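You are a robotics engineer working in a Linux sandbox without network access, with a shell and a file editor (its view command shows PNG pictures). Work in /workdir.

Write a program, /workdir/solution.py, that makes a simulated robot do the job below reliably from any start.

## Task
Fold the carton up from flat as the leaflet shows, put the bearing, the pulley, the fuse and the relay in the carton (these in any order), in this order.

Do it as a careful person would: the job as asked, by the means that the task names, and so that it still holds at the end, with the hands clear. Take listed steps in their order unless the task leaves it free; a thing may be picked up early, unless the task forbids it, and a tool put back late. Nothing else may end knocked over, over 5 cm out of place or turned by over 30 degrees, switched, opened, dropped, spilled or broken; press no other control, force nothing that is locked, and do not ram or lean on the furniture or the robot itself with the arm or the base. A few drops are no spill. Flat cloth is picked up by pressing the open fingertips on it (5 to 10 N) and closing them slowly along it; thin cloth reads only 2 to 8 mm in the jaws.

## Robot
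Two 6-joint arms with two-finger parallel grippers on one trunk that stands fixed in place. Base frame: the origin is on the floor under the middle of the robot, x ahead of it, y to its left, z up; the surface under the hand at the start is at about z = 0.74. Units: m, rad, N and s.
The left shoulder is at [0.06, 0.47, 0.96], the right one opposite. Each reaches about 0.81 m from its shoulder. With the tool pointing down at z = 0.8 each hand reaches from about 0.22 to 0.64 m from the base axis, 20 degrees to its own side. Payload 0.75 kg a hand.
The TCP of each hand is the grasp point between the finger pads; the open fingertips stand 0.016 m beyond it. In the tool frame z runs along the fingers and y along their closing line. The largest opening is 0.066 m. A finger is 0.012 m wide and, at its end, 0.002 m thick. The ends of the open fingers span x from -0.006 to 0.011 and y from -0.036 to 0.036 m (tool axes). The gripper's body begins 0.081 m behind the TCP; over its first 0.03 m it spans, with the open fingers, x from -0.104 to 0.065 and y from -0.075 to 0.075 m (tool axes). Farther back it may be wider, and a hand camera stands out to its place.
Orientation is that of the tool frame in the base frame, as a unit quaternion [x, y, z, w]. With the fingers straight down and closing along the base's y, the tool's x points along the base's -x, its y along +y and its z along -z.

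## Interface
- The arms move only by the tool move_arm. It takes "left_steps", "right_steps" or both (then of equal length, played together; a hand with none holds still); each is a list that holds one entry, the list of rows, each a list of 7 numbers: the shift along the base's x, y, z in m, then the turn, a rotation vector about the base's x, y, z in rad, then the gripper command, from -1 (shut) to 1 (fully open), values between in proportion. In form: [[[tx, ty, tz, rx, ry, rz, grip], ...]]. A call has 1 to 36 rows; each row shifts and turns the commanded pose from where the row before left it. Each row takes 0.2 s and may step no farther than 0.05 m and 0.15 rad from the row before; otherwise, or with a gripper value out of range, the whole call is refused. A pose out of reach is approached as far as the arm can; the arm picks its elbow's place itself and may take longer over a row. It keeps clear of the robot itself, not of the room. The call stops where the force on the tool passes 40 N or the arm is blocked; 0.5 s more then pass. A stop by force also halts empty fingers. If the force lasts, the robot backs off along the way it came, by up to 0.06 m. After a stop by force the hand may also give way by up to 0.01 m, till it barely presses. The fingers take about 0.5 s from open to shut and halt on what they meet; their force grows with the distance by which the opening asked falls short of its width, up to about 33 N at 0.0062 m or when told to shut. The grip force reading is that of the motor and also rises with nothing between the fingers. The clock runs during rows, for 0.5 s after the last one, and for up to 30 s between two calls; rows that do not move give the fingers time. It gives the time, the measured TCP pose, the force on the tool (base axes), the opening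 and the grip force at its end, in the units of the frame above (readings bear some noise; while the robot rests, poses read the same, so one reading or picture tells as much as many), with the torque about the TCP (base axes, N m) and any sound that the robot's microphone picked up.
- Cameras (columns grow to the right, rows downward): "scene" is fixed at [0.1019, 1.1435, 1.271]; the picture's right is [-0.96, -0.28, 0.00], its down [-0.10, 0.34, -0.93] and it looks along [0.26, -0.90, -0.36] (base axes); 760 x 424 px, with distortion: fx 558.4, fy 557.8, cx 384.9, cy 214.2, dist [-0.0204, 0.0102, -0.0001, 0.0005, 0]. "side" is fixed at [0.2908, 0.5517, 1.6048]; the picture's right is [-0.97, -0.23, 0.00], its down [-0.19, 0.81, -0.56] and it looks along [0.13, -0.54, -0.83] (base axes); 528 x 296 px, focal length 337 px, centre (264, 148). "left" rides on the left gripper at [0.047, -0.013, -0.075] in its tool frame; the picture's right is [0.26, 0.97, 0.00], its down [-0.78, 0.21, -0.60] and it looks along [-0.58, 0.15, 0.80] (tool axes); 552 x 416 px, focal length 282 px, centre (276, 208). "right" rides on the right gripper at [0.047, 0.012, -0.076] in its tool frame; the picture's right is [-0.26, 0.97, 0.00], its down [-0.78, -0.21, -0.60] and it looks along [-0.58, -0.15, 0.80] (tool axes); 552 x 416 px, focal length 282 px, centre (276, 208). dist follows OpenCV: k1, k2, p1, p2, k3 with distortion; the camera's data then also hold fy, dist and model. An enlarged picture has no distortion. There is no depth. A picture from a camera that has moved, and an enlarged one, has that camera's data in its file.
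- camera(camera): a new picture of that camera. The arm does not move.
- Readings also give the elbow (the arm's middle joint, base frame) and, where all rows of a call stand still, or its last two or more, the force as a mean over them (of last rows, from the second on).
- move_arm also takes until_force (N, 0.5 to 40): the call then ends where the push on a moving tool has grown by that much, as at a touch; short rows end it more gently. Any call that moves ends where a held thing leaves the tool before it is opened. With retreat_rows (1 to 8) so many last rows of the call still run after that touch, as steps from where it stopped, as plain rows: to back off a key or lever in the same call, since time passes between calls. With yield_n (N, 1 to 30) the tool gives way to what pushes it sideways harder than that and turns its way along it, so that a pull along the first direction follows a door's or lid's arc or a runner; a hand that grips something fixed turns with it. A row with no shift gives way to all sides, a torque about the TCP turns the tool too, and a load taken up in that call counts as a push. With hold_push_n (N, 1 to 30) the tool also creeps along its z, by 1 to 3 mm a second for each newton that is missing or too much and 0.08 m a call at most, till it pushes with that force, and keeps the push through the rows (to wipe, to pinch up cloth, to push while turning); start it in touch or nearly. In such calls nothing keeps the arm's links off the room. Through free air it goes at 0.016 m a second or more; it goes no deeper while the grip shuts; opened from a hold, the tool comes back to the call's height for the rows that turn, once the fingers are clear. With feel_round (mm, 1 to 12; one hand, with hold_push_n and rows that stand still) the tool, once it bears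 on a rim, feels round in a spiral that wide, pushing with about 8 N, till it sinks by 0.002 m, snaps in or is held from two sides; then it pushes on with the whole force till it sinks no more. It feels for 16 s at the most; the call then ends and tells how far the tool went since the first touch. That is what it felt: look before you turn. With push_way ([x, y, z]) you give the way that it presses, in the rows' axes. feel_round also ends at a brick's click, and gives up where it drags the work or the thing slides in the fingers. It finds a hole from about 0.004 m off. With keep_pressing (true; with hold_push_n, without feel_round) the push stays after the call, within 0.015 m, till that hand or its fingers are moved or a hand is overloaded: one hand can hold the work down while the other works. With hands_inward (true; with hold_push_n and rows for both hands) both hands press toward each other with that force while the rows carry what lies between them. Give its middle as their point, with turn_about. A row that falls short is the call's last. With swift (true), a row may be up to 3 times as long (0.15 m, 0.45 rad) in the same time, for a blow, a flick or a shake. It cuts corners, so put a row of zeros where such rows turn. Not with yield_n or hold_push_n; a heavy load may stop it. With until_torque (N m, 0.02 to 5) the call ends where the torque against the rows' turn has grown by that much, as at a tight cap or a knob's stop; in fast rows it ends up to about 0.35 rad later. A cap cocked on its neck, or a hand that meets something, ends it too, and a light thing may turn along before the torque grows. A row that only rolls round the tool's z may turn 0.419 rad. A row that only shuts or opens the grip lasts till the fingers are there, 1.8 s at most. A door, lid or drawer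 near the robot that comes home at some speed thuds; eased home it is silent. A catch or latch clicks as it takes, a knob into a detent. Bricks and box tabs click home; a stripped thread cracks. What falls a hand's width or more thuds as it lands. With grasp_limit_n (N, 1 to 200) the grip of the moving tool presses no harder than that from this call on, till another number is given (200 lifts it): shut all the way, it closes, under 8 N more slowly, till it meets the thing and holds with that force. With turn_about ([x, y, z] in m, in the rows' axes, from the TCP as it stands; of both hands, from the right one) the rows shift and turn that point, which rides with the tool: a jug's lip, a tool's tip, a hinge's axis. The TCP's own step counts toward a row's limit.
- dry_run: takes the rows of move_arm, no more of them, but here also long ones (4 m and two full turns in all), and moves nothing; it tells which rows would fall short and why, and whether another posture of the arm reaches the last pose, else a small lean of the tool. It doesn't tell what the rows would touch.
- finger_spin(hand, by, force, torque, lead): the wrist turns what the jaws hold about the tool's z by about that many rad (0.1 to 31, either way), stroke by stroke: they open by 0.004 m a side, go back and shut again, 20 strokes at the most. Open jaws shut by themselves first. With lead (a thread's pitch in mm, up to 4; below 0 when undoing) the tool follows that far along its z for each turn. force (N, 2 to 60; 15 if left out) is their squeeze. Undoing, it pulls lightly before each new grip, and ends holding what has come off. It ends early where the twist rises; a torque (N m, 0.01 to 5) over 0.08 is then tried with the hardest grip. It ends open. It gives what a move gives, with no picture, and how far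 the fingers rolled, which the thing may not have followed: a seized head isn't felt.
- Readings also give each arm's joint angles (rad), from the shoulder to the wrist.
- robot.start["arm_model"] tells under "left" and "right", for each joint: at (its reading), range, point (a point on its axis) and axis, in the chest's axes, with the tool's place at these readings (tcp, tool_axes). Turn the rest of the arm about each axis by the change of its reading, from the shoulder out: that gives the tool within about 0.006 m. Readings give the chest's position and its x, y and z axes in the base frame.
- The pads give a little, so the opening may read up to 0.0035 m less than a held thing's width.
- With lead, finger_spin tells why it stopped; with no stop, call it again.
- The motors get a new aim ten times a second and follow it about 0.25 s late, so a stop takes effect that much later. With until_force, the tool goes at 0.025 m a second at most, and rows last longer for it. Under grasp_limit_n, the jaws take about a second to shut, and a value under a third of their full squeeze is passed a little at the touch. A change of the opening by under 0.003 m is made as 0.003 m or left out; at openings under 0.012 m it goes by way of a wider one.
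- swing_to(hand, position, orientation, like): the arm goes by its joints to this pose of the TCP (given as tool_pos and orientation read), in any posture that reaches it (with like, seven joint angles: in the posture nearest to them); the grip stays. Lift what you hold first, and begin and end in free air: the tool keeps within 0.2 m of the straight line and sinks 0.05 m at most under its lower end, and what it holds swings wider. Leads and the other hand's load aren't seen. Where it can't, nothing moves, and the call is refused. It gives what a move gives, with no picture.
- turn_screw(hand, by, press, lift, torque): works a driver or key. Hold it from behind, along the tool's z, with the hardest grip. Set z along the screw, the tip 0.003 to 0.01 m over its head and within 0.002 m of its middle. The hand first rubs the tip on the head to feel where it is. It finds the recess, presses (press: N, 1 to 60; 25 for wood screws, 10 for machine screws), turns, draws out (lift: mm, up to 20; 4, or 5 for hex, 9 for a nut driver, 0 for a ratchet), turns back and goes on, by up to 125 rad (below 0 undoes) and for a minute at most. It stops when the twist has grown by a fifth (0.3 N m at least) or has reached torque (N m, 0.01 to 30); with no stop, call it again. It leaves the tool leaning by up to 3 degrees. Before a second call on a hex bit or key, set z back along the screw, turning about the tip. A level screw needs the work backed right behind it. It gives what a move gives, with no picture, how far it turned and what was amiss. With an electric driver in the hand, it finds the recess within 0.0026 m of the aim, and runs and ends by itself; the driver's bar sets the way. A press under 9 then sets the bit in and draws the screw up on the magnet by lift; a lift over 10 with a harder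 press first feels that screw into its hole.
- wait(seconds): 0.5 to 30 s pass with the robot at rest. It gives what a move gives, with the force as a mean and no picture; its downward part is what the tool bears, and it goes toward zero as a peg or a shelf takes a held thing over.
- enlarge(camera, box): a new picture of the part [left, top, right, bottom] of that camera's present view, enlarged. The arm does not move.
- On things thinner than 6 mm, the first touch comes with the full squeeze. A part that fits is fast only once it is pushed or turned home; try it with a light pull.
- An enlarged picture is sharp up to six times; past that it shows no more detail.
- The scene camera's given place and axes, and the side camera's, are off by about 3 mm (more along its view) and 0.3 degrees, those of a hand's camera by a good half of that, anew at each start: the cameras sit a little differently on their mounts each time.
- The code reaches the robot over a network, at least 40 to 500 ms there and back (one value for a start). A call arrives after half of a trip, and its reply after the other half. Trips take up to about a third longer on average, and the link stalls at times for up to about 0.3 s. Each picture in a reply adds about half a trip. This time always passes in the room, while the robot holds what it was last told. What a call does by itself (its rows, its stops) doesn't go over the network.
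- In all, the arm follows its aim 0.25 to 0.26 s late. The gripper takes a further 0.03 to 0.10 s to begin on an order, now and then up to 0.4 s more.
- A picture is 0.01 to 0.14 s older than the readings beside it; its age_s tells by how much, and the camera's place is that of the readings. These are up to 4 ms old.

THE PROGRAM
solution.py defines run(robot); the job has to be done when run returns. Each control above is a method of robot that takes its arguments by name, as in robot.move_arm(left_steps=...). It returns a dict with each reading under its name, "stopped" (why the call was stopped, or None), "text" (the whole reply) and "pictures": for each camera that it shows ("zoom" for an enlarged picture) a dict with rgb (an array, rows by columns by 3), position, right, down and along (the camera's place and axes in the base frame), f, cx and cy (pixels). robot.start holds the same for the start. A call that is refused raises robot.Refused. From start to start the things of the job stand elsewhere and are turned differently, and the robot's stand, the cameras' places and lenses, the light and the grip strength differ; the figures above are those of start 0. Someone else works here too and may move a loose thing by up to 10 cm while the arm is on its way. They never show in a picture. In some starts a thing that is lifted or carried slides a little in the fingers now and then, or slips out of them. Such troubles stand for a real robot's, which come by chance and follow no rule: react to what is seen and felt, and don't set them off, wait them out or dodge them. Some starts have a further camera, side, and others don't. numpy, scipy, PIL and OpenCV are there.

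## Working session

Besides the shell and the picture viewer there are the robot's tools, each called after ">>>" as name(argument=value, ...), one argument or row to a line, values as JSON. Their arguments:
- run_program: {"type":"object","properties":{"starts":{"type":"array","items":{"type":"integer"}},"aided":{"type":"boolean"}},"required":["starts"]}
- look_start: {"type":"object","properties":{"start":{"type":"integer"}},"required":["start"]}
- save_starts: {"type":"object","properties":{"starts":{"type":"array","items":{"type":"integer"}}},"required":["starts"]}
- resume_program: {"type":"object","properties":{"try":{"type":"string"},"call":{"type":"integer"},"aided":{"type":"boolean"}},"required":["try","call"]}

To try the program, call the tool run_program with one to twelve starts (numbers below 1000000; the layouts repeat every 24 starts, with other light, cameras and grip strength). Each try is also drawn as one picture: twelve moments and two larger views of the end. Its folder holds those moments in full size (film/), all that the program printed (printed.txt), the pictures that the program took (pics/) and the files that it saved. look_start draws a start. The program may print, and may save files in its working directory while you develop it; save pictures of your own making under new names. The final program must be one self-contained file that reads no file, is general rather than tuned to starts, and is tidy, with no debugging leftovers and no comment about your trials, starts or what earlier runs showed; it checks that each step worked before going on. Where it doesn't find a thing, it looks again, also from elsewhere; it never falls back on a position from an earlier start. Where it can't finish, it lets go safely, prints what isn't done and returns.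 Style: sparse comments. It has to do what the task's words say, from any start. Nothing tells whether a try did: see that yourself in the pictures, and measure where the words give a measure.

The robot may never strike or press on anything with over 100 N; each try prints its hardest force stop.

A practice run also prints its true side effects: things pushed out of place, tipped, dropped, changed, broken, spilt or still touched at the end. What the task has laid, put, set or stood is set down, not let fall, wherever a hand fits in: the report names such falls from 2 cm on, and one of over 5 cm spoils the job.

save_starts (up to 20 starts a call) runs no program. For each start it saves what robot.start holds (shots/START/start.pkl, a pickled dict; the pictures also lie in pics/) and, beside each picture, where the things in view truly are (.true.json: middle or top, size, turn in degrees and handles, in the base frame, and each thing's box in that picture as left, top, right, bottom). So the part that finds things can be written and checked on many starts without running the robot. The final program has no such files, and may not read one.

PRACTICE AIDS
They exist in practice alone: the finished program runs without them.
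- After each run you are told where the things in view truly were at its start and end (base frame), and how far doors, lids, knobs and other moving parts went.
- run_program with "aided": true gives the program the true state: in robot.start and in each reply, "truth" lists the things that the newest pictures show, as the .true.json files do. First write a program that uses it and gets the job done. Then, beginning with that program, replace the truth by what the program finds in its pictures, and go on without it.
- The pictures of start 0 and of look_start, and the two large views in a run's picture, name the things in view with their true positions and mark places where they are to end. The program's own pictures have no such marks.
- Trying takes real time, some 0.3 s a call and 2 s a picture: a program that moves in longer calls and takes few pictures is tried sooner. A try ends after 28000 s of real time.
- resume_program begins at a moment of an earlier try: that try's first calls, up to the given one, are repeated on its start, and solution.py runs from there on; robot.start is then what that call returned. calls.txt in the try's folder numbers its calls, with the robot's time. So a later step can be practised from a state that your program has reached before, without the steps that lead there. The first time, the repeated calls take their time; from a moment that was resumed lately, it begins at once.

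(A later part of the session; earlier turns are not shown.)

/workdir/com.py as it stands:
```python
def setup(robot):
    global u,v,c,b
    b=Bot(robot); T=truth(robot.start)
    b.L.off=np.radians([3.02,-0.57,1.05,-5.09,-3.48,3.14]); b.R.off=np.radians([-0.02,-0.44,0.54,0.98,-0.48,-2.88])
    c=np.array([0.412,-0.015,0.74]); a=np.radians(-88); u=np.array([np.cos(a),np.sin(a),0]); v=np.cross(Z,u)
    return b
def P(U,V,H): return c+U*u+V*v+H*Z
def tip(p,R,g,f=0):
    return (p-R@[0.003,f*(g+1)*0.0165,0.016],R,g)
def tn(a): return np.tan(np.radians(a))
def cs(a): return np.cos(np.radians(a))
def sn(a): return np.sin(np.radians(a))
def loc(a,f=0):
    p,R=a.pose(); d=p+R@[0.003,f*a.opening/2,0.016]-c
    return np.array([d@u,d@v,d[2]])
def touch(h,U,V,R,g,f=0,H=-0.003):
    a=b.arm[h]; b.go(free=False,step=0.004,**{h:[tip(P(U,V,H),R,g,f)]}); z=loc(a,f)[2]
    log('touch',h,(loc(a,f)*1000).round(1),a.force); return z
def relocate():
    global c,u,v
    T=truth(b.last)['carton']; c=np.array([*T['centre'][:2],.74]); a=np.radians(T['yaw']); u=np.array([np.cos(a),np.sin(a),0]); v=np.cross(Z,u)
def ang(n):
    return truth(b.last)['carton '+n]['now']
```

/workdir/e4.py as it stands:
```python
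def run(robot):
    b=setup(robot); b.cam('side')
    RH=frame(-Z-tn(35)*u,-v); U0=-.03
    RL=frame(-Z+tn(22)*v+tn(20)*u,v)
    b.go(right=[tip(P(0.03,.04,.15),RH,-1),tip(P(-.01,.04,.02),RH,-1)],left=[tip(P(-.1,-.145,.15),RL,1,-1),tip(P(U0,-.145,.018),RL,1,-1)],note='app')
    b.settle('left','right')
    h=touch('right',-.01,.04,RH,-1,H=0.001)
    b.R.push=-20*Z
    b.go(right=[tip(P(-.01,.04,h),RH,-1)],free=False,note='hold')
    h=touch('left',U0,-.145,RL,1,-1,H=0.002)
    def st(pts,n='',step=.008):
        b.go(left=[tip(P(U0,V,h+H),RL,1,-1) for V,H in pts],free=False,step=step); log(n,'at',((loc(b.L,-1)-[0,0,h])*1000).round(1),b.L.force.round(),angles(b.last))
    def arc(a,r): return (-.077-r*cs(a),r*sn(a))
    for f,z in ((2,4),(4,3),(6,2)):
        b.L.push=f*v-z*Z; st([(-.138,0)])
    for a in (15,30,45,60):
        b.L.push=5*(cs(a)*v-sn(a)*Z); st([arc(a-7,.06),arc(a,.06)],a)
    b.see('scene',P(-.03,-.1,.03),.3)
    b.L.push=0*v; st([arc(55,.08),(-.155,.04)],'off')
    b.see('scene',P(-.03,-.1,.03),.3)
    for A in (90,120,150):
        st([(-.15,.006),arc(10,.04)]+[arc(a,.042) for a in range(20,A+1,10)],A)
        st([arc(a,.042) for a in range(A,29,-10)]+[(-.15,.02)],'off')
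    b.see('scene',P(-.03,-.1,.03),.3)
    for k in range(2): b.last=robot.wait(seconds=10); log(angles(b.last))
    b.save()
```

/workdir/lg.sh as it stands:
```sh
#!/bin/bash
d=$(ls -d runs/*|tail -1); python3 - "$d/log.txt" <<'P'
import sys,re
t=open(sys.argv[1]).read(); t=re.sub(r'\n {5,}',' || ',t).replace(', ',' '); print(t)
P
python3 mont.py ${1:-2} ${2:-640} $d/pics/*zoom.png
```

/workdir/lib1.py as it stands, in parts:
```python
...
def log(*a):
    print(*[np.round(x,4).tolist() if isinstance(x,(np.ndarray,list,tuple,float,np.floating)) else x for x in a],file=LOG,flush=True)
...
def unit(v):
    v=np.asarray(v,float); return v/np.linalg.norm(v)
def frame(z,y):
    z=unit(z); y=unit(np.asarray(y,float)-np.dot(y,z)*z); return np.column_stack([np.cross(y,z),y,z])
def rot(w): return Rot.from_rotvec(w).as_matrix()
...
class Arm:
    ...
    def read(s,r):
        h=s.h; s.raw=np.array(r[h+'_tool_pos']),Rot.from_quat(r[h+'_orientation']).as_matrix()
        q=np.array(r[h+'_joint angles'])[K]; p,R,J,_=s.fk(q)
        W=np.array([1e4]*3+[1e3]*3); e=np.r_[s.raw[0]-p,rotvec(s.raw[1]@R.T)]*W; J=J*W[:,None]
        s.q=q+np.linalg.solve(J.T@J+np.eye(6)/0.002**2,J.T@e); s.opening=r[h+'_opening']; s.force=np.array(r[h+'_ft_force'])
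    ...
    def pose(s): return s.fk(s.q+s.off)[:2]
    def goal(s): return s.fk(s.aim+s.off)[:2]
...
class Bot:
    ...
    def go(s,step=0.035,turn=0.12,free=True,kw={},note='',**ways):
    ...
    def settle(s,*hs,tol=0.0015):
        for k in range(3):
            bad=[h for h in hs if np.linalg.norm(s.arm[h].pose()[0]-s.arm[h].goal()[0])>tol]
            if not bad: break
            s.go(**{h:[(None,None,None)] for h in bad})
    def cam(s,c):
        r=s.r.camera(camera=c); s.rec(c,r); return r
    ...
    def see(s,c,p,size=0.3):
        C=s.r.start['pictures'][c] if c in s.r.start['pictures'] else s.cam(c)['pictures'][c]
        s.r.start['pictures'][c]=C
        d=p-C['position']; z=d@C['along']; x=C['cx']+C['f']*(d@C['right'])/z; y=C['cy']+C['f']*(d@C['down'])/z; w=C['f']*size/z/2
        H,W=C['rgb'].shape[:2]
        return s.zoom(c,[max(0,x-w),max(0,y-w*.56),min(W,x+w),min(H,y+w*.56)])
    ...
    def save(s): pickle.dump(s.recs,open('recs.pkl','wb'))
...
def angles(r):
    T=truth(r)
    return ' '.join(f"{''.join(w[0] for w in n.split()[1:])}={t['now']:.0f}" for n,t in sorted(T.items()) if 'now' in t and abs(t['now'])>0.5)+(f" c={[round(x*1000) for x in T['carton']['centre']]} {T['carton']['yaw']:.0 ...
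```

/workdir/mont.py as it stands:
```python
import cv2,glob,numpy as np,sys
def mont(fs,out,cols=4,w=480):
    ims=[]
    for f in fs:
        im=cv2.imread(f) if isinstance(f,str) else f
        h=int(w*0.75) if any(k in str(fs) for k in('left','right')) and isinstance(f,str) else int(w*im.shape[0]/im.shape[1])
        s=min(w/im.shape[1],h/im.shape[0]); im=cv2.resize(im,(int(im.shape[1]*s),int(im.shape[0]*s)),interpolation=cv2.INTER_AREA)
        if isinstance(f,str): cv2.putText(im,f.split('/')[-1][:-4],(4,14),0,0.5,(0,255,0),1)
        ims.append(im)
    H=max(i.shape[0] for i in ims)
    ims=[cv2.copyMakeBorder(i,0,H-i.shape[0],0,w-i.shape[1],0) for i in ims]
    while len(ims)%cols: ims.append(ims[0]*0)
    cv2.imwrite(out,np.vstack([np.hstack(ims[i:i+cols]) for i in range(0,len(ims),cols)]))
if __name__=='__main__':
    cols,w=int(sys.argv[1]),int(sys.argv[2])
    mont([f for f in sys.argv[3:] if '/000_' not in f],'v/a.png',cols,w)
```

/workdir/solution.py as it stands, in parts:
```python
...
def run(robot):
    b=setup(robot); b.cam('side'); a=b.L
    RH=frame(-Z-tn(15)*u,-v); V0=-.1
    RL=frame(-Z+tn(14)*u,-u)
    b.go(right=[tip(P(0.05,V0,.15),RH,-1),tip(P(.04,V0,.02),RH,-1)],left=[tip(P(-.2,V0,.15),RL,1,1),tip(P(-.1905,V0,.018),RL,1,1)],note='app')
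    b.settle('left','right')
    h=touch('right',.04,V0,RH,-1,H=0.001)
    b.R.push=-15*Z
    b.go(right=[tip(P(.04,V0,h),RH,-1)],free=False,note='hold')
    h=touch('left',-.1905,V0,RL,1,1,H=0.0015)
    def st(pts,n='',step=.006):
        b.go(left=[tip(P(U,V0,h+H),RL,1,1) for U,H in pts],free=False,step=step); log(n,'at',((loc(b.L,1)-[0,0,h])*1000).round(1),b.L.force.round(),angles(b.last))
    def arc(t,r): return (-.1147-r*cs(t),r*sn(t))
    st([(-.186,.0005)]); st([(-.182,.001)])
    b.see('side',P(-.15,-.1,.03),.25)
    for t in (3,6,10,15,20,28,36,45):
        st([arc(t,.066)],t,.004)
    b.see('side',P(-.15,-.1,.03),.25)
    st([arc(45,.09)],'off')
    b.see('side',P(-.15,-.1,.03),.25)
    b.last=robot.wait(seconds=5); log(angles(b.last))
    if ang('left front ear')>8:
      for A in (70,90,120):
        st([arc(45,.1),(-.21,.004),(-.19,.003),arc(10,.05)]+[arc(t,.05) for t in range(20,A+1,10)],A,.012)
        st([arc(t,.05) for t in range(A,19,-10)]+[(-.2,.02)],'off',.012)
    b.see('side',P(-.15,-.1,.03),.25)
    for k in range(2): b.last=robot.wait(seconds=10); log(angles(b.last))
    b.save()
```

View /workdir/v/a.png

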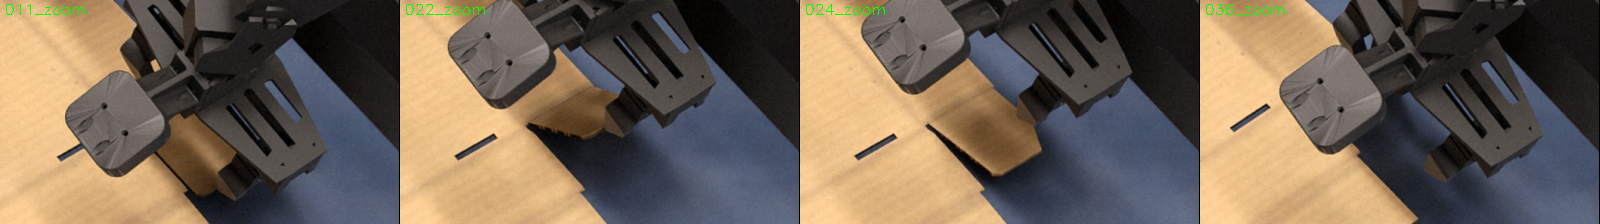

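```bash
cd /workdir
cat > e8.py <<'E'
def run(robot):
    b=setup(robot); b.cam('side'); a=b.L
    U0=-.02; VH=.07
    RH=frame(-Z-tn(25)*u,-u)
    RL=frame(-Z+tn(14)*v,v)
    b.go(right=[tip(P(U0+.05,VH,.15),RH,-1),tip(P(U0,VH,.02),RH,-1)],left=[tip(P(U0-.03,-.138,.15),RL,1,-1),tip(P(U0,-.138,.018),RL,1,-1)],note='app')
    b.settle('left','right')
    h=touch('right',U0,VH,RH,-1,H=0.001)
    b.R.push=-18*Z
    b.go(right=[tip(P(U0,VH,h),RH,-1)],free=False,note='hold')
    h=touch('left',U0,-.138,RL,1,-1,H=0.0015)
    def st(pts,n='',step=.006):
        b.go(left=[tip(P(U0,V,h+H),RL,1,-1) for V,H in pts],free=False,step=step); log(n,'at',((loc(b.L,-1)-[0,0,h])*1000).round(1),b.L.force.round(),b.R.force.round(),angles(b.last))
    def arc(t,r): return (-.077-r*cs(t),r*sn(t))
    def view(): b.see('scene',P(U0,-.08,.05),.35)
    a.push=2*v; st([(-.133,.0005)]); a.push=5*v; st([(-.130,.001)])
    view()
    for t in (3,6,10,15,20,28,36,45):
        a.push=5*(cs(t)*v-sn(t)*Z); st([arc(t,.052)],t,.004)
    view(); a.push=0*Z
    st([arc(45,.08)],'off')
    if ang('front wall')>8:
      st([arc(45,.09),(-.15,.004),(-.135,.003),arc(10,.045)],'under',.012)
      for A in (30,50,70,90,110):
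        st([arc(t,.047) for t in (A-10,A)],A,.012)
      view()
      st([arc(t,.05) for t in range(A,19,-10)]+[(-.15,.02)],'off',.012)
    view()
    b.save()
E
cat lib1.py com.py e8.py > solution.py
```

```text
(no output)
```

>>> run_program(
  starts=[4],
  aided=true,
)

```text
start 4: the program ran to its end; ended at 24 s after 21 calls; force stops 1, the hardest at 40 N; side effects: none; picture: runs/021_start4/film.png
truly, at the start (base frame, m): carton middle [0.412, -0.015, 0.741], turned -88.0 degrees; bearing middle [0.458, 0.274, 0.75], turned 107.0 degrees; carton inside top [0.416, -0.014, 0.743], turned -88.0 degrees; pulley middle [0.488, 0.381, 0.755], turned 166.0 degrees; fuse middle [0.283, -0.354, 0.754], turned 149.0 degrees; relay middle [0.627, -0.362, 0.756], turned 27.0 degrees; carton left front ear middle [0.302, 0.131, 0.741], turned to 0.0 degrees (shut 90.0, open 0.0); carton left outer wall middle [0.407, 0.133, 0.741], turned to 0.0 degrees (shut 90.0, open 0.0); carton left wall top middle [0.405, 0.165, 0.741], turned to 0.0 degrees (shut 90.0, open 0.0); carton left inner wall middle [0.404, 0.197, 0.741], turned to 0.0 degrees (shut 90.0, open 0.0); carton right front ear middle [0.314, -0.168, 0.741], turned to 0.0 degrees (shut 90.0, open 0.0); carton front wall middle [0.307, -0.019, 0.741], turned to 0.0 degrees (shut 90.0, open 0.0); carton right outer wall middle [0.418, -0.162, 0.741], turned to 0.0 degrees (shut 90.0, open 0.0); carton right wall top middle [0.42, -0.194, 0.741], turned to 0.0 degrees (shut 90.0, open 0.0); carton right inner wall middle [0.421, -0.226, 0.741], turned to 0.0 degrees (shut 90.0, open 0.0); carton left back ear middle [0.511, 0.139, 0.741], turned to 0.0 degrees (shut 90.0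, open 0.0)
truly, at the end (base frame, m): carton middle [0.433, -0.017, 0.741], turned -91.0 degrees; bearing middle [0.458, 0.274, 0.75], turned 107.0 degrees; carton inside top [0.437, -0.017, 0.743], turned -91.0 degrees; pulley middle [0.488, 0.381, 0.755], turned 166.0 degrees; fuse middle [0.283, -0.354, 0.754], turned 149.0 degrees; relay middle [0.627, -0.362, 0.756], turned 27.0 degrees; carton back wall middle [0.539, -0.018, 0.742], turned to 0.4 degrees (shut 90.0, open 0.0); carton front wall middle [0.328, -0.016, 0.742], turned to 0.1 degrees (shut 90.0, open 0.0); carton left outer wall middle [0.435, 0.13, 0.742], turned to 0.0 degrees (shut 90.0, open 0.0); carton left back ear middle [0.539, 0.131, 0.742], turned to 0.1 degrees (shut 90.0, open 0.0); carton left front ear middle [0.331, 0.133, 0.742], turned to 0.0 degrees (shut 90.0, open 0.0); carton left wall top middle [0.435, 0.162, 0.742], turned to -0.0 degrees (shut 90.0, open 0.0); carton right outer wall middle [0.432, -0.165, 0.742], turned to 0.0 degrees (shut 90.0, open 0.0); carton right back ear middle [0.536, -0.168, 0.742], turned to 0.1 degrees (shut 90.0, open 0.0); carton right front ear middle [0.328, -0.166, 0.742], turned to 0.0 degrees (shut 90.0, open 0.0); carton left inner wall middle [0.435, 0.194, 0.742], turned to -0.0 degrees (shut 90.0, open 0.0)
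truly, parts that move: carton left front ear turns from 90 (shut) to 0 (open) degrees: 0 at the start, 0 to 0 on the way, 0 at the end; carton left outer wall turns from 90 (shut) to 0 (open) degrees: 0 at the start, 0 to 0.4 on the way, 0 at the end; carton left wall top turns from 90 (shut) to 0 (open) degrees: 0 at the start, 0 to 0 on the way, -0 at the end; carton left inner wall turns from 90 (shut) to 0 (open) degrees: 0 at the start, 0 to 0 on the way, -0 at the end; carton right front ear turns from 90 (shut) to 0 (open) degrees: 0 at the start, 0 to 0 on the way, 0 at the end; carton front wall turns from 90 (shut) to 0 (open) degrees: 0 at the start, 0 to 0.2 on the way, 0.1 at the end; carton right outer wall turns from 90 (shut) to 0 (open) degrees: 0 at the start, 0 to 0 on the way, 0 at the end; carton right wall top turns from 90 (shut) to 0 (open) degrees: 0 at the start, 0 to 0 on the way, -0 at the end
```

```bash
cd /workdir; ./lg.sh 4 400
```

```text
app r err [-1.6 1.2 -1.1] F [-10 -9 4]
app l err [-1.7 1.8 -1.0] F [-5 9 3] || c=[412 -15 741] -88 0
touch right [-20.4 69.9 2.4] [-10.2 -10.1 5.1]
hold r err [-0.1 0.8 0.2] F [-5 1 21] || c=[413 -14 741] -88 0
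touch left [-21.7 -136.8 3.6] [-4.1 8.3 9.5]
 at [-20.3 -135.4 -0.2] [-14.0 16.0 7.0] [-6.0 -2.0 22.0]  c=[413 -15 741] -88 0
STOP stopped in row 1 (right hand): the force on the tool passed its limit at 40 N (the reading
 at [-19.3 -131.0 0.1] [-1.0 3.0 -0.0] [-1.0 -1.0 0.0]  c=[418 -18 741] -89 0
3 at [-30.0 -86.4 13.0] [1.0 -2.0 -6.0] [1.0 0.0 0.0]  c=[433 -17 741] -91 0
6 at [-30.4 -90.0 11.6] [4.0 -6.0 0.0] [1.0 1.0 1.0]  c=[433 -17 741] -91 0
10 at [-31.6 -90.3 15.9] [3.0 -6.0 -5.0] [0.0 1.0 0.0]  c=[433 -17 741] -91 0
15 at [-28.3 -90.3 21.8] [1.0 -1.0 -6.0] [1.0 0.0 0.0]  c=[433 -17 741] -91 0
20 at [-27.5 -89.9 26.8] [2.0 -3.0 -5.0] [0.0 -1.0 -0.0]  c=[433 -17 741] -91 0
28 at [-28.8 -87.4 30.8] [0.0 -0.0 -7.0] [0.0 0.0 1.0]  c=[433 -17 741] -91 0
36 at [-28.6 -87.3 35.9] [1.0 -2.0 -6.0] [0.0 0.0 0.0]  c=[433 -17 741] -91 0
45 at [-27.9 -85.2 40.0] [-0.0 -1.0 -6.0] [-0.0 0.0 1.0]  c=[433 -17 741] -91 0
off at [-14.1 -132.7 63.7] [6.0 -12.0 -5.0] [1.0 0.0 0.0]  c=[433 -17 741] -91 0
```

View /workdir/v/a.png

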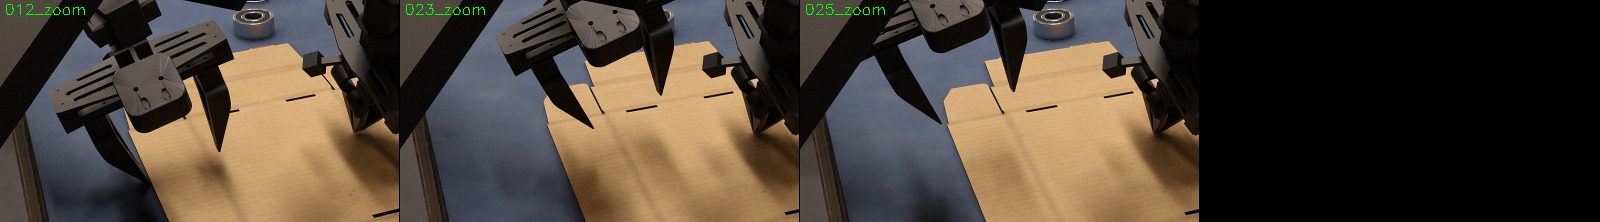

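```bash
cd /workdir
python3 - <<'E'
s=open('e8.py').read()
s=s.replace("U0=-.02; VH=.07","U0=.02; VH=.05").replace("RH=frame(-Z-tn(25)*u,-u)","RH=frame(-Z-tn(30)*u+tn(10)*v,-u)").replace("b.R.push=-18*Z","b.R.push=-15*Z")
s=s.replace("a.push=2*v; st([(-.133,.0005)]); a.push=5*v; st([(-.130,.001)])","log(b.L.q,b.R.q); a.push=1.5*v; st([(-.134,.001)]); a.push=4*v; st([(-.133,.002)])").replace("a.push=5*(cs","a.push=4*(cs")
open('e8.py','w').write(s)
E
cat lib1.py com.py e8.py > solution.py
```

```text
(no output)
```

>>> run_program(
  starts=[4],
  aided=true,
)

```text
start 4: the program ran to its end; ended at 25 s after 22 calls; force stops 0; side effects: carton45 is still touched; picture: runs/022_start4/film.png
truly, at the start (base frame, m): carton middle [0.412, -0.015, 0.741], turned -88.0 degrees; bearing middle [0.458, 0.274, 0.75], turned 107.0 degrees; carton inside top [0.416, -0.014, 0.743], turned -88.0 degrees; pulley middle [0.488, 0.381, 0.755], turned 166.0 degrees; fuse middle [0.283, -0.354, 0.754], turned 149.0 degrees; relay middle [0.627, -0.362, 0.756], turned 27.0 degrees; carton left front ear middle [0.302, 0.131, 0.741], turned to 0.0 degrees (shut 90.0, open 0.0); carton left outer wall middle [0.407, 0.133, 0.741], turned to 0.0 degrees (shut 90.0, open 0.0); carton left wall top middle [0.405, 0.165, 0.741], turned to 0.0 degrees (shut 90.0, open 0.0); carton left inner wall middle [0.404, 0.197, 0.741], turned to 0.0 degrees (shut 90.0, open 0.0); carton right front ear middle [0.314, -0.168, 0.741], turned to 0.0 degrees (shut 90.0, open 0.0); carton front wall middle [0.307, -0.019, 0.741], turned to 0.0 degrees (shut 90.0, open 0.0); carton right outer wall middle [0.418, -0.162, 0.741], turned to 0.0 degrees (shut 90.0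, open 0.0); carton right wall top middle [0.42, -0.194, 0.741], turned to 0.0 degrees (shut 90.0, open 0.0); carton right inner wall middle [0.421, -0.226, 0.741], turned to 0.0 degrees (shut 90.0, open 0.0); carton left back ear middle [0.511, 0.139, 0.741], turned to 0.0 degrees (shut 90.0, open 0.0)
truly, at the end (base frame, m): carton middle [0.408, -0.02, 0.741], turned -88.0 degrees; bearing middle [0.458, 0.274, 0.75], turned 107.0 degrees; carton inside top [0.412, -0.02, 0.743], turned -88.0 degrees; pulley middle [0.488, 0.381, 0.755], turned 166.0 degrees; fuse middle [0.283, -0.354, 0.754], turned 149.0 degrees; relay middle [0.627, -0.362, 0.756], turned 27.0 degrees; carton back wall middle [0.514, -0.016, 0.742], turned to 0.1 degrees (shut 90.0, open 0.0); carton front wall middle [0.303, -0.024, 0.741], turned to -0.0 degrees (shut 90.0, open 0.0); carton right outer wall middle [0.414, -0.167, 0.742], turned to 0.2 degrees (shut 90.0, open 0.0); carton right back ear middle [0.518, -0.166, 0.742], turned to 0.0 degrees (shut 90.0, open 0.0); carton right front ear middle [0.31, -0.173, 0.742], turned to 0.0 degrees (shut 90.0, open 0.0); carton right wall top middle [0.415, -0.2, 0.742], turned to -0.0 degrees (shut 90.0, open 0.0); carton left outer wall middle [0.403, 0.127, 0.742], turned to 0.0 degrees (shut 90.0, open 0.0); carton left front ear middle [0.299, 0.126, 0.742], turned to 0.0 degrees (shut 90.0, open 0.0); carton left back ear middle [0.507, 0.133, 0.742], turned to 0.0 degrees (shut 90.0, open 0.0); carton right inner wall middle [0.416, -0.232, 0.742], turned to -0.0 degrees (shut 90.0, open 0.0)
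truly, parts that move: carton left front ear turns from 90 (shut) to 0 (open) degrees: 0 at the start, 0 to 0 on the way, 0 at the end; carton left outer wall turns from 90 (shut) to 0 (open) degrees: 0 at the start, 0 to 0 on the way, 0 at the end; carton left wall top turns from 90 (shut) to 0 (open) degrees: 0 at the start, 0 to 0 on the way, 0 at the end; carton left inner wall turns from 90 (shut) to 0 (open) degrees: 0 at the start, 0 to 0 on the way, 0 at the end; carton right front ear turns from 90 (shut) to 0 (open) degrees: 0 at the start, 0 to 0 on the way, 0 at the end; carton front wall turns from 90 (shut) to 0 (open) degrees: 0 at the start, 0 to 0 on the way, -0 at the end; carton right outer wall turns from 90 (shut) to 0 (open) degrees: 0 at the start, 0 to 0.2 on the way, 0.2 at the end; carton right wall top turns from 90 (shut) to 0 (open) degrees: 0 at the start, 0 to 0 on the way, -0 at the end
```

```bash
cd /workdir; ./lg.sh 4 400
```

```text
app r err [-1.2 0.3 -2.4] F [-6 -5 4]
app l err [-1.5 1.5 -0.6] F [-5 11 3] || c=[412 -15 741] -88 0
touch right [18.7 50.7 4.5] [-7.3 -6.2 3.7]
hold r err [-2.5 -3.6 -0.8] F [5 3 12] || c=[409 -19 741] -88 0
touch left [21.1 -136.1 6.3] [-6.3 11.2 8.4]
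[1.1533 0.9501 1.043 -0.1769 1.1318 -0.2662] [0.7221 0.8486 1.3796 0.5362 0.5516 0.2246]
 at [14.9 -117.7 3.0] [-2.0 3.0 -4.0] [8.0 6.0 8.0]  c=[409 -19 741] -88 0
 at [8.5 -97.1 4.7] [6.0 -10.0 -3.0] [7.0 7.0 7.0]  c=[409 -19 741] -88 0
3 at [8.1 -91.1 7.3] [-2.0 3.0 -2.0] [6.0 6.0 7.0]  c=[409 -20 741] -88 0
6 at [8.8 -92.3 8.1] [7.0 -10.0 -4.0] [6.0 6.0 7.0]  c=[409 -20 741] -88 0
10 at [6.6 -93.8 8.0] [4.0 -7.0 -4.0] [6.0 7.0 8.0]  c=[409 -20 741] -88 0
15 at [7.6 -94.1 10.5] [1.0 -2.0 -5.0] [7.0 5.0 7.0]  c=[409 -20 741] -88 0
20 at [7.7 -93.1 16.3] [-1.0 0.0 -5.0] [5.0 4.0 7.0]  c=[409 -20 741] -88 0
28 at [5.9 -90.4 19.5] [-0.0 -1.0 -6.0] [6.0 6.0 7.0]  c=[409 -20 741] -88 0
36 at [6.2 -90.8 23.7] [1.0 -3.0 -6.0] [6.0 5.0 8.0]  c=[408 -20 741] -88 0
45 at [7.4 -89.1 29.9] [0.0 0.0 -5.0] [6.0 5.0 8.0]  c=[408 -20 741] -88 0
off at [19.8 -134.9 52.1] [8.0 -16.0 -4.0] [5.0 5.0 8.0]  c=[408 -20 741] -88 0
```

View /workdir/v/a.png

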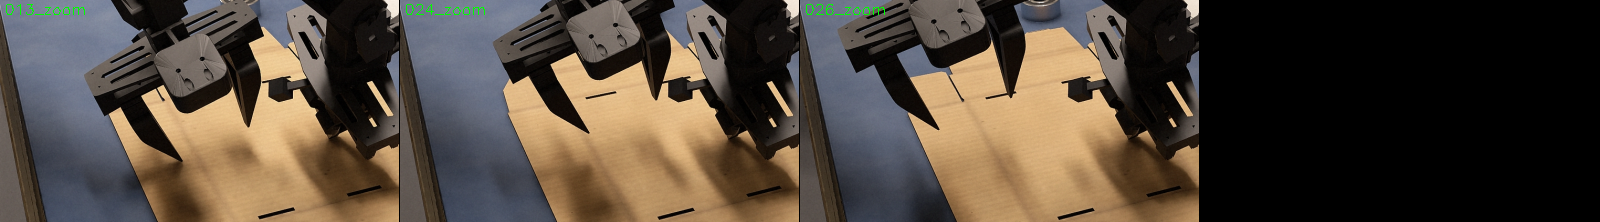

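```bash
cd /workdir; python3 - <<'E'
s=open('e8.py').read()
s=s.replace("    h=touch('left',U0,-.138","    relocate(); b.go(left=[tip(P(U0,-.139,.012),RL,1,-1)]); b.settle('left')\n    h=touch('left',U0,-.139").replace("b.R.push=-15*Z","b.R.push=-20*Z")
open('e8.py','w').write(s)
E
cat lib1.py com.py e8.py > solution.py
```

```text
(no output)
```

>>> run_program(
  starts=[4],
  aided=true,
)

```text
start 4: the program ran to its end; ended at 25 s after 23 calls; force stops 0; side effects: carton45 is still touched; picture: runs/023_start4/film.png
truly, at the start (base frame, m): carton middle [0.412, -0.015, 0.741], turned -88.0 degrees; bearing middle [0.458, 0.274, 0.75], turned 107.0 degrees; carton inside top [0.416, -0.014, 0.743], turned -88.0 degrees; pulley middle [0.488, 0.381, 0.755], turned 166.0 degrees; fuse middle [0.283, -0.354, 0.754], turned 149.0 degrees; relay middle [0.627, -0.362, 0.756], turned 27.0 degrees; carton left front ear middle [0.302, 0.131, 0.741], turned to 0.0 degrees (shut 90.0, open 0.0); carton left outer wall middle [0.407, 0.133, 0.741], turned to 0.0 degrees (shut 90.0, open 0.0); carton left wall top middle [0.405, 0.165, 0.741], turned to 0.0 degrees (shut 90.0, open 0.0); carton left inner wall middle [0.404, 0.197, 0.741], turned to 0.0 degrees (shut 90.0, open 0.0); carton right front ear middle [0.314, -0.168, 0.741], turned to 0.0 degrees (shut 90.0, open 0.0); carton front wall middle [0.307, -0.019, 0.741], turned to 0.0 degrees (shut 90.0, open 0.0); carton right outer wall middle [0.418, -0.162, 0.741], turned to 0.0 degrees (shut 90.0, open 0.0); carton right wall top middle [0.42, -0.194, 0.741], turned to 0.0 degrees (shut 90.0, open 0.0); carton right inner wall middle [0.421, -0.226, 0.741], turned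 to 0.0 degrees (shut 90.0, open 0.0); carton left back ear middle [0.511, 0.139, 0.741], turned to 0.0 degrees (shut 90.0, open 0.0)
truly, at the end (base frame, m): carton middle [0.412, -0.018, 0.741], turned -88.0 degrees; bearing middle [0.458, 0.274, 0.75], turned 107.0 degrees; carton inside top [0.416, -0.018, 0.743], turned -88.0 degrees; pulley middle [0.488, 0.381, 0.755], turned 166.0 degrees; fuse middle [0.283, -0.354, 0.754], turned 149.0 degrees; relay middle [0.627, -0.362, 0.756], turned 27.0 degrees; carton back wall middle [0.518, -0.014, 0.742], turned to 0.1 degrees (shut 90.0, open 0.0); carton front wall middle [0.307, -0.023, 0.742], turned to 0.1 degrees (shut 90.0, open 0.0); carton right outer wall middle [0.418, -0.166, 0.742], turned to 0.4 degrees (shut 90.0, open 0.0); carton right back ear middle [0.523, -0.163, 0.742], turned to 0.0 degrees (shut 90.0, open 0.0); carton right front ear middle [0.314, -0.172, 0.742], turned to 0.0 degrees (shut 90.0, open 0.0); carton right wall top middle [0.42, -0.198, 0.742], turned to -0.0 degrees (shut 90.0, open 0.0); carton left outer wall middle [0.406, 0.129, 0.741], turned to 0.0 degrees (shut 90.0, open 0.0); carton left back ear middle [0.51, 0.135, 0.742], turned to 0.0 degrees (shut 90.0, open 0.0); carton left front ear middle [0.302, 0.127, 0.742], turned to 0.2 degrees (shut 90.0, open 0.0); carton right inner wall middle [0.421, -0.23, 0.742], turned to -0.0 degrees (shut 90.0, open 0.0)
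truly, parts that move: carton left front ear turns from 90 (shut) to 0 (open) degrees: 0 at the start, 0 to 0.2 on the way, 0.2 at the end; carton left outer wall turns from 90 (shut) to 0 (open) degrees: 0 at the start, 0 to 0 on the way, 0 at the end; carton left wall top turns from 90 (shut) to 0 (open) degrees: 0 at the start, 0 to 0 on the way, 0 at the end; carton left inner wall turns from 90 (shut) to 0 (open) degrees: 0 at the start, 0 to 0 on the way, 0 at the end; carton right front ear turns from 90 (shut) to 0 (open) degrees: 0 at the start, 0 to 0 on the way, 0 at the end; carton front wall turns from 90 (shut) to 0 (open) degrees: 0 at the start, 0 to 6.4 on the way, 0.1 at the end; carton right outer wall turns from 90 (shut) to 0 (open) degrees: 0 at the start, 0 to 0.4 on the way, 0.4 at the end; carton right wall top turns from 90 (shut) to 0 (open) degrees: 0 at the start, 0 to 0 on the way, -0 at the end
```

```bash
cd /workdir; ./lg.sh 4 400
```

```text
app r err [-1.2 0.5 -2.2] F [-6 -5 4]
app l err [-1.5 1.8 -0.7] F [-5 11 3] || c=[412 -15 741] -88 0
touch right [19.5 50.5 3.6] [-5.3 -5.3 4.3]
hold r err [-0.8 -1.0 -0.1] F [3 3 20] || c=[411 -16 741] -88 0
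touch left [17.6 -140.0 3.7] [-4.6 10.5 9.8]
[1.1603 0.953 1.0465 -0.1758 1.1429 -0.2654] [0.7241 0.8549 1.3692 0.5373 0.5463 0.2212]
 at [18.8 -136.3 0.1] [-10.0 14.0 4.0] [8.0 9.0 18.0]  c=[411 -17 741] -88 0
 at [20.1 -135.9 0.4] [-15.0 12.0 4.0] [8.0 9.0 19.0]  c=[411 -17 741] -88 0
3 at [21.1 -135.1 0.2] [-17.0 14.0 3.0] [8.0 8.0 19.0]  c=[412 -18 741] -88 0
6 at [21.9 -134.9 3.2] [-11.0 -2.0 -5.0] [8.0 8.0 21.0] fw=3 c=[412 -18 741] -88 0
10 at [21.9 -134.8 3.4] [-5.0 -14.0 -5.0] [8.0 7.0 19.0] fw=3 c=[412 -18 741] -88 0
15 at [21.7 -134.9 6.4] [-9.0 -3.0 -8.0] [7.0 8.0 19.0] fw=6 c=[412 -18 741] -88 0
20 at [14.1 -115.4 11.6] [1.0 -5.0 -5.0] [6.0 6.0 22.0]  c=[412 -18 741] -88 0
28 at [4.9 -91.2 18.1] [1.0 -2.0 -6.0] [7.0 6.0 20.0]  c=[412 -18 741] -88 0
36 at [6.2 -90.6 23.6] [1.0 -1.0 -7.0] [7.0 7.0 21.0]  c=[412 -18 741] -88 0
45 at [7.6 -89.6 29.4] [1.0 -2.0 -5.0] [7.0 7.0 20.0]  c=[412 -18 741] -88 0
off at [19.6 -133.8 51.5] [8.0 -16.0 -5.0] [7.0 7.0 22.0]  c=[412 -18 741] -88 0
```

View /workdir/v/a.png

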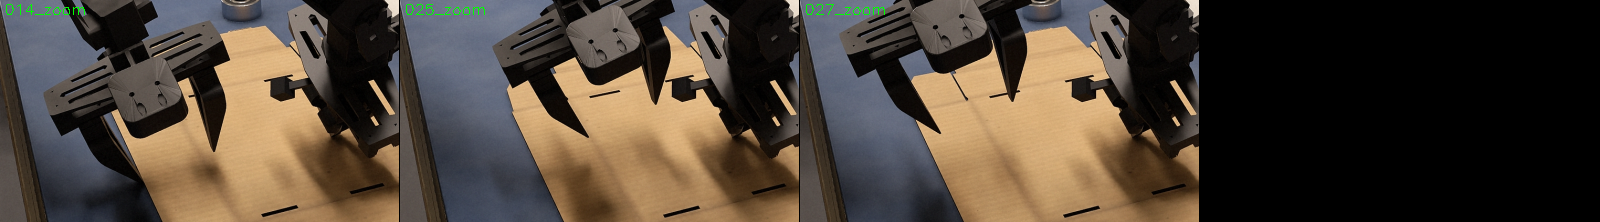

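```bash
cd /workdir
cat > e9.py <<'E'
def run(robot):
    b=setup(robot); b.cam('side'); a=b.L
    RH=frame(-Z-tn(15)*u,-v); V0=-.105
    RL=frame(-Z+tn(14)*u,-u)
    def view(U=-.12): b.see('scene',P(U,-.09,.04),.35)
    b.go(right=[tip(P(0.1,V0,.15),RH,-1),tip(P(.09,V0,.02),RH,-1)],left=[tip(P(-.2,V0,.15),RL,1,1),tip(P(-.1905,V0,.018),RL,1,1)])
    b.settle('left','right')
    h=touch('right',.09,V0,RH,-1,H=0.001)
    b.R.push=-15*Z
    b.go(right=[tip(P(.09,V0,h),RH,-1)],free=False,note='hold'); relocate()
    h=touch('left',-.1905,V0,RL,1,1,H=0.0015)
    def st(pts,n='',step=.006,R=RL):
        b.go(left=[tip(P(U,V0,h+H),R,1,1) for U,H in pts],free=False,step=step); log(n,'at',((loc(b.L,1)-[0,0,h])*1000).round(1),b.L.force.round(),angles(b.last))
    def arc(t,r): return (-.1147-r*cs(t),r*sn(t))
    st([(-.186,.0005),(-.182,.001)])
    st([arc(t,.066) for t in (3,6,10,15)],15,.003)
    st([arc(t,.066) for t in (20,28,36,45,53,60)],60,.005)
    RP=frame(-Z+tn(42)*u,-u)
    st([arc(58,.09),(-.2,.05)],'off',.02)
    st([(-.205,.02),(-.2,.008),(-.166,.009)],'under',.02,RP)
    b.go(left=[(None,None,-1)]*4,free=False,note='pinch'); log(a.opening)
    b.R.push=0*Z; b.go(right=[tip(P(.09,V0,.03),RH,-1),tip(P(.15,V0,.12),RH,-1)],free=False)
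    view()
    p0,R0=a.goal(); o=P(0,-.077,.003)
    def at(t): E=rot(-np.radians(t)*u); return (o+E@(p0-o),E@R0,None)
    for t in (10,20,30,45):
        b.go(left=[at(t-5),at(t)],free=False,note=str(t)); log(np.round(b.last['left_wrist_torque'],2)@u)
    view()
    b.go(left=[at(35),at(25),at(18)],free=False,note='back')
    b.go(left=[(None,None,.5)]*3,free=False,note='open')
    p,R=a.goal(); b.go(left=[(p-.06*R[:,2],None,None)],note='out'); view()
    relocate()
    U0=.02; VH=.05
    RH=frame(-Z-tn(30)*u+tn(10)*v,-u); RL=frame(-Z+tn(20)*v,v)
    b.go(right=[tip(P(U0+.05,VH,.15),RH,-1),tip(P(U0,VH,.02),RH,-1)],left=[tip(P(-.15,-.15,.15),RL,1,-1),tip(P(U0-.03,-.15,.15),RL,1,-1),tip(P(U0,-.145,.008),RL,1,-1)],note='app')
    hh=touch('right',U0,VH,RH,-1,H=0.001)
    b.R.push=-20*Z
    b.go(right=[tip(P(U0,VH,hh),RH,-1)],free=False,note='hold'); relocate()
    def st(pts,n='',step=.012):
        b.go(left=[tip(P(U0,V,h+H),RL,1,-1) for V,H in pts],free=False,step=step)
        t=unit(np.cross(Z,a.pose()[0]-[.06,.47,0])*[1,1,0])
        log(n,'at',((loc(b.L,-1)-[0,0,h])*1000).round(1),b.L.force.round(),round(a.force@t,1),b.R.force.round(),angles(b.last))
    def arc(t,r): return (-.077-r*cs(t),r*sn(t))
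    st([(-.13,.004)])
    for A in (20,40,60,80,100,120):
        st([arc(t,.047) for t in (A-10,A)],A)
    view(0)
    st([arc(t,.05) for t in range(A,19,-10)]+[(-.15,.02)],'off')
    view(0)
    b.save()
E
cat lib1.py com.py e9.py > solution.py
```

```text
(no output)
```

>>> run_program(
  starts=[4],
  aided=true,
)

```text
start 4: the program ran to its end; ended at 52 s after 37 calls; force stops 0; side effects: carton45 is still touched; carton45 front is still touched; picture: runs/024_start4/film.png
truly, at the start (base frame, m): carton middle [0.412, -0.015, 0.741], turned -88.0 degrees; bearing middle [0.458, 0.274, 0.75], turned 107.0 degrees; carton inside top [0.416, -0.014, 0.743], turned -88.0 degrees; pulley middle [0.488, 0.381, 0.755], turned 166.0 degrees; fuse middle [0.283, -0.354, 0.754], turned 149.0 degrees; relay middle [0.627, -0.362, 0.756], turned 27.0 degrees; carton left front ear middle [0.302, 0.131, 0.741], turned to 0.0 degrees (shut 90.0, open 0.0); carton left outer wall middle [0.407, 0.133, 0.741], turned to 0.0 degrees (shut 90.0, open 0.0); carton left wall top middle [0.405, 0.165, 0.741], turned to 0.0 degrees (shut 90.0, open 0.0); carton left inner wall middle [0.404, 0.197, 0.741], turned to 0.0 degrees (shut 90.0, open 0.0); carton right front ear middle [0.314, -0.168, 0.741], turned to 0.0 degrees (shut 90.0, open 0.0); carton front wall middle [0.307, -0.019, 0.741], turned to 0.0 degrees (shut 90.0, open 0.0); carton right outer wall middle [0.418, -0.162, 0.741], turned to 0.0 degrees (shut 90.0, open 0.0); carton right wall top middle [0.42, -0.194, 0.741], turned to 0.0 degrees (shut 90.0, open 0.0); carton right inner wall middle [0.421, -0.226, 0.741], turned to 0.0 degrees (shut 90.0, open 0.0); carton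 left back ear middle [0.511, 0.139, 0.741], turned to 0.0 degrees (shut 90.0, open 0.0)
truly, at the end (base frame, m): carton middle [0.414, -0.027, 0.741], turned -88.0 degrees; bearing middle [0.458, 0.274, 0.75], turned 107.0 degrees; carton inside top [0.418, -0.027, 0.743], turned -88.0 degrees; pulley middle [0.488, 0.381, 0.755], turned 166.0 degrees; fuse middle [0.283, -0.354, 0.754], turned 149.0 degrees; relay middle [0.627, -0.362, 0.756], turned 27.0 degrees; carton front wall middle [0.338, -0.029, 0.771], turned to 89.9 degrees (shut 90.0, open 0.0); carton back wall middle [0.52, -0.024, 0.742], turned to 1.4 degrees (shut 90.0, open 0.0); carton right front ear middle [0.342, -0.178, 0.769], turned to 0.1 degrees (shut 90.0, open 0.0); carton right outer wall middle [0.418, -0.174, 0.742], turned to 0.7 degrees (shut 90.0, open 0.0); carton right back ear middle [0.523, -0.173, 0.742], turned to 0.3 degrees (shut 90.0, open 0.0); carton right wall top middle [0.419, -0.206, 0.742], turned to 0.0 degrees (shut 90.0, open 0.0); carton left front ear middle [0.349, 0.118, 0.769], turned to 25.9 degrees (shut 90.0, open 0.0); carton left outer wall middle [0.41, 0.121, 0.742], turned to 0.3 degrees (shut 90.0, open 0.0); carton left back ear middle [0.514, 0.126, 0.742], turned to 0.0 degrees (shut 90.0, open 0.0); carton right inner wall middle [0.42, -0.238, 0.743], turned to -0.0 degrees (shut 90.0, open 0.0)
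truly, parts that move: carton left front ear turns from 90 (shut) to 0 (open) degrees: 0 at the start, 0 to 58 on the way, 25.9 at the end; carton left outer wall turns from 90 (shut) to 0 (open) degrees: 0 at the start, 0 to 0.3 on the way, 0.3 at the end; carton left wall top turns from 90 (shut) to 0 (open) degrees: 0 at the start, 0 to 0 on the way, -0 at the end; carton left inner wall turns from 90 (shut) to 0 (open) degrees: 0 at the start, 0 to 0 on the way, -0 at the end; carton right front ear turns from 90 (shut) to 0 (open) degrees: 0 at the start, 0 to 0.1 on the way, 0.1 at the end; carton front wall turns from 90 (shut) to 0 (open) degrees: 0 at the start, 0 to 89.9 on the way, 89.9 at the end; carton right outer wall turns from 90 (shut) to 0 (open) degrees: 0 at the start, 0 to 0.7 on the way, 0.7 at the end; carton right wall top turns from 90 (shut) to 0 (open) degrees: 0 at the start, 0 to 0 on the way, 0 at the end
```

```bash
cd /workdir; ./lg.sh 3 500
```

```text
touch right [90.1 -104.4 3.2] [0.0 -1.1 8.5]
hold r err [0.5 -0.2 -0.3] F [0 2 17] || c=[413 -14 742] -88 0
touch left [-190.7 -105.6 2.7] [-0.6 1.4 9.0]
 at [-188.7 -105.2 0.1] [-7.0 10.0 5.0]  c=[413 -14 742] -88 0
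15 at [-187.0 -104.4 13.3] [-2.0 5.0 -7.0] lfe=11 c=[413 -15 742] -88 0
60 at [-154.2 -102.6 60.8] [-8.0 16.0 14.0] lfe=58 c=[414 -16 742] -88 0
off at [-199.9 -103.8 51.4] [7.0 -7.0 -3.0] lfe=26 c=[414 -16 742] -88 0
under at [-166.3 -107.1 8.1] [-4.0 4.0 3.0] lfe=26 c=[414 -16 742] -88 0
pinch l err [-1.3 1.3 -2.4] F [-2 3 1] || lfe=49 c=[414 -16 742] -88 0
0.0019
10 l err [-0.5 0.5 0.3] F [-6 3 4] || fw=8 lfe=47 c=[415 -18 743] -89 1
0.293
20 l err [0.3 1.1 0.8] F [-5 3 5] || fw=17 lfe=47 c=[415 -17 743] -89 1
0.5125
30 l err [0.8 1.8 0.2] F [-8 3 5] || fw=28 lfe=46 c=[414 -17 742] -90 1
0.4443
45 l err [1.2 0.9 0.8] F [-7 3 5] || fw=43 lfe=46 c=[413 -16 742] -91 0
0.4122
back l err [-2.2 -0.3 -0.5] F [7 -4 -7] || fw=17 lfe=47 c=[412 -18 742] -89 0
open l err [0.2 1.3 -0.2] F [4 -2 -6] || fw=17 lfe=27 c=[413 -18 741] -89 0
out l err [-0.5 1.0 0.0] F [6 -3 -6] || fw=17 lfe=26 c=[414 -17 741] -90 0
app r err [0.3 0.8 0.6] F [-7 -6 4]
app l err [-0.5 0.1 1.3] F [-4 11 3] || bw=1 fw=17 lfe=26 c=[414 -17 741] -90 0
touch right [19.4 51.1 3.7] [-7.0 -6.0 5.8]
hold r err [-1.4 -2.8 0.2] F [8 9 13] || bw=1 fw=17 lfe=26 row=1 c=[412 -21 741] -90 0
 at [20.5 -129.2 4.0] [-5.0 13.0 2.0] 0.6 [7.0 8.0 13.0] bw=1 fw=17 lfe=26 row=1 c=[412 -21 741] -90 0
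20 at [20.6 -128.1 9.3] [0.0 -2.0 -8.0] -0.7 [8.0 9.0 13.0] bw=1 fw=22 lfe=26 row=1 c=[412 -21 741] -90 0
40 at [20.9 -123.5 20.7] [-2.0 -2.0 -9.0] -2.9 [7.0 8.0 13.0] bw=1 fw=32 lfe=26 row=1 c=[412 -21 742] -90 1
60 at [22.1 -117.5 29.9] [-9.0 12.0 -3.0] -2.9 [7.0 6.0 16.0] bw=1 fw=41 lfe=26 row=1 c=[412 -22 743] -90 1
80 at [27.1 -106.0 43.0] [-13.0 15.0 -1.0] -4.2 [6.0 6.0 14.0] bw=3 fw=52 lfe=26 row=1 c=[414 -24 745] -89 3
100 at [29.6 -92.4 43.5] [-13.0 16.0 0.0] -3.5 [6.0 6.0 14.0] bw=1 fw=70 lfe=26 row=1 c=[414 -26 742] -88 0
120 at [32.7 -80.7 42.6] [-13.0 14.0 4.0] -4.6 [7.0 6.0 15.0] bw=1 fw=86 lfe=26 row=1 c=[414 -27 741] -88 0
off at [33.0 -77.5 42.9] [-13.0 16.0 3.0] -3.7 [8.0 6.0 15.0] bw=1 fw=90 lfe=26 row=1 c=[414 -27 741] -88 0
```

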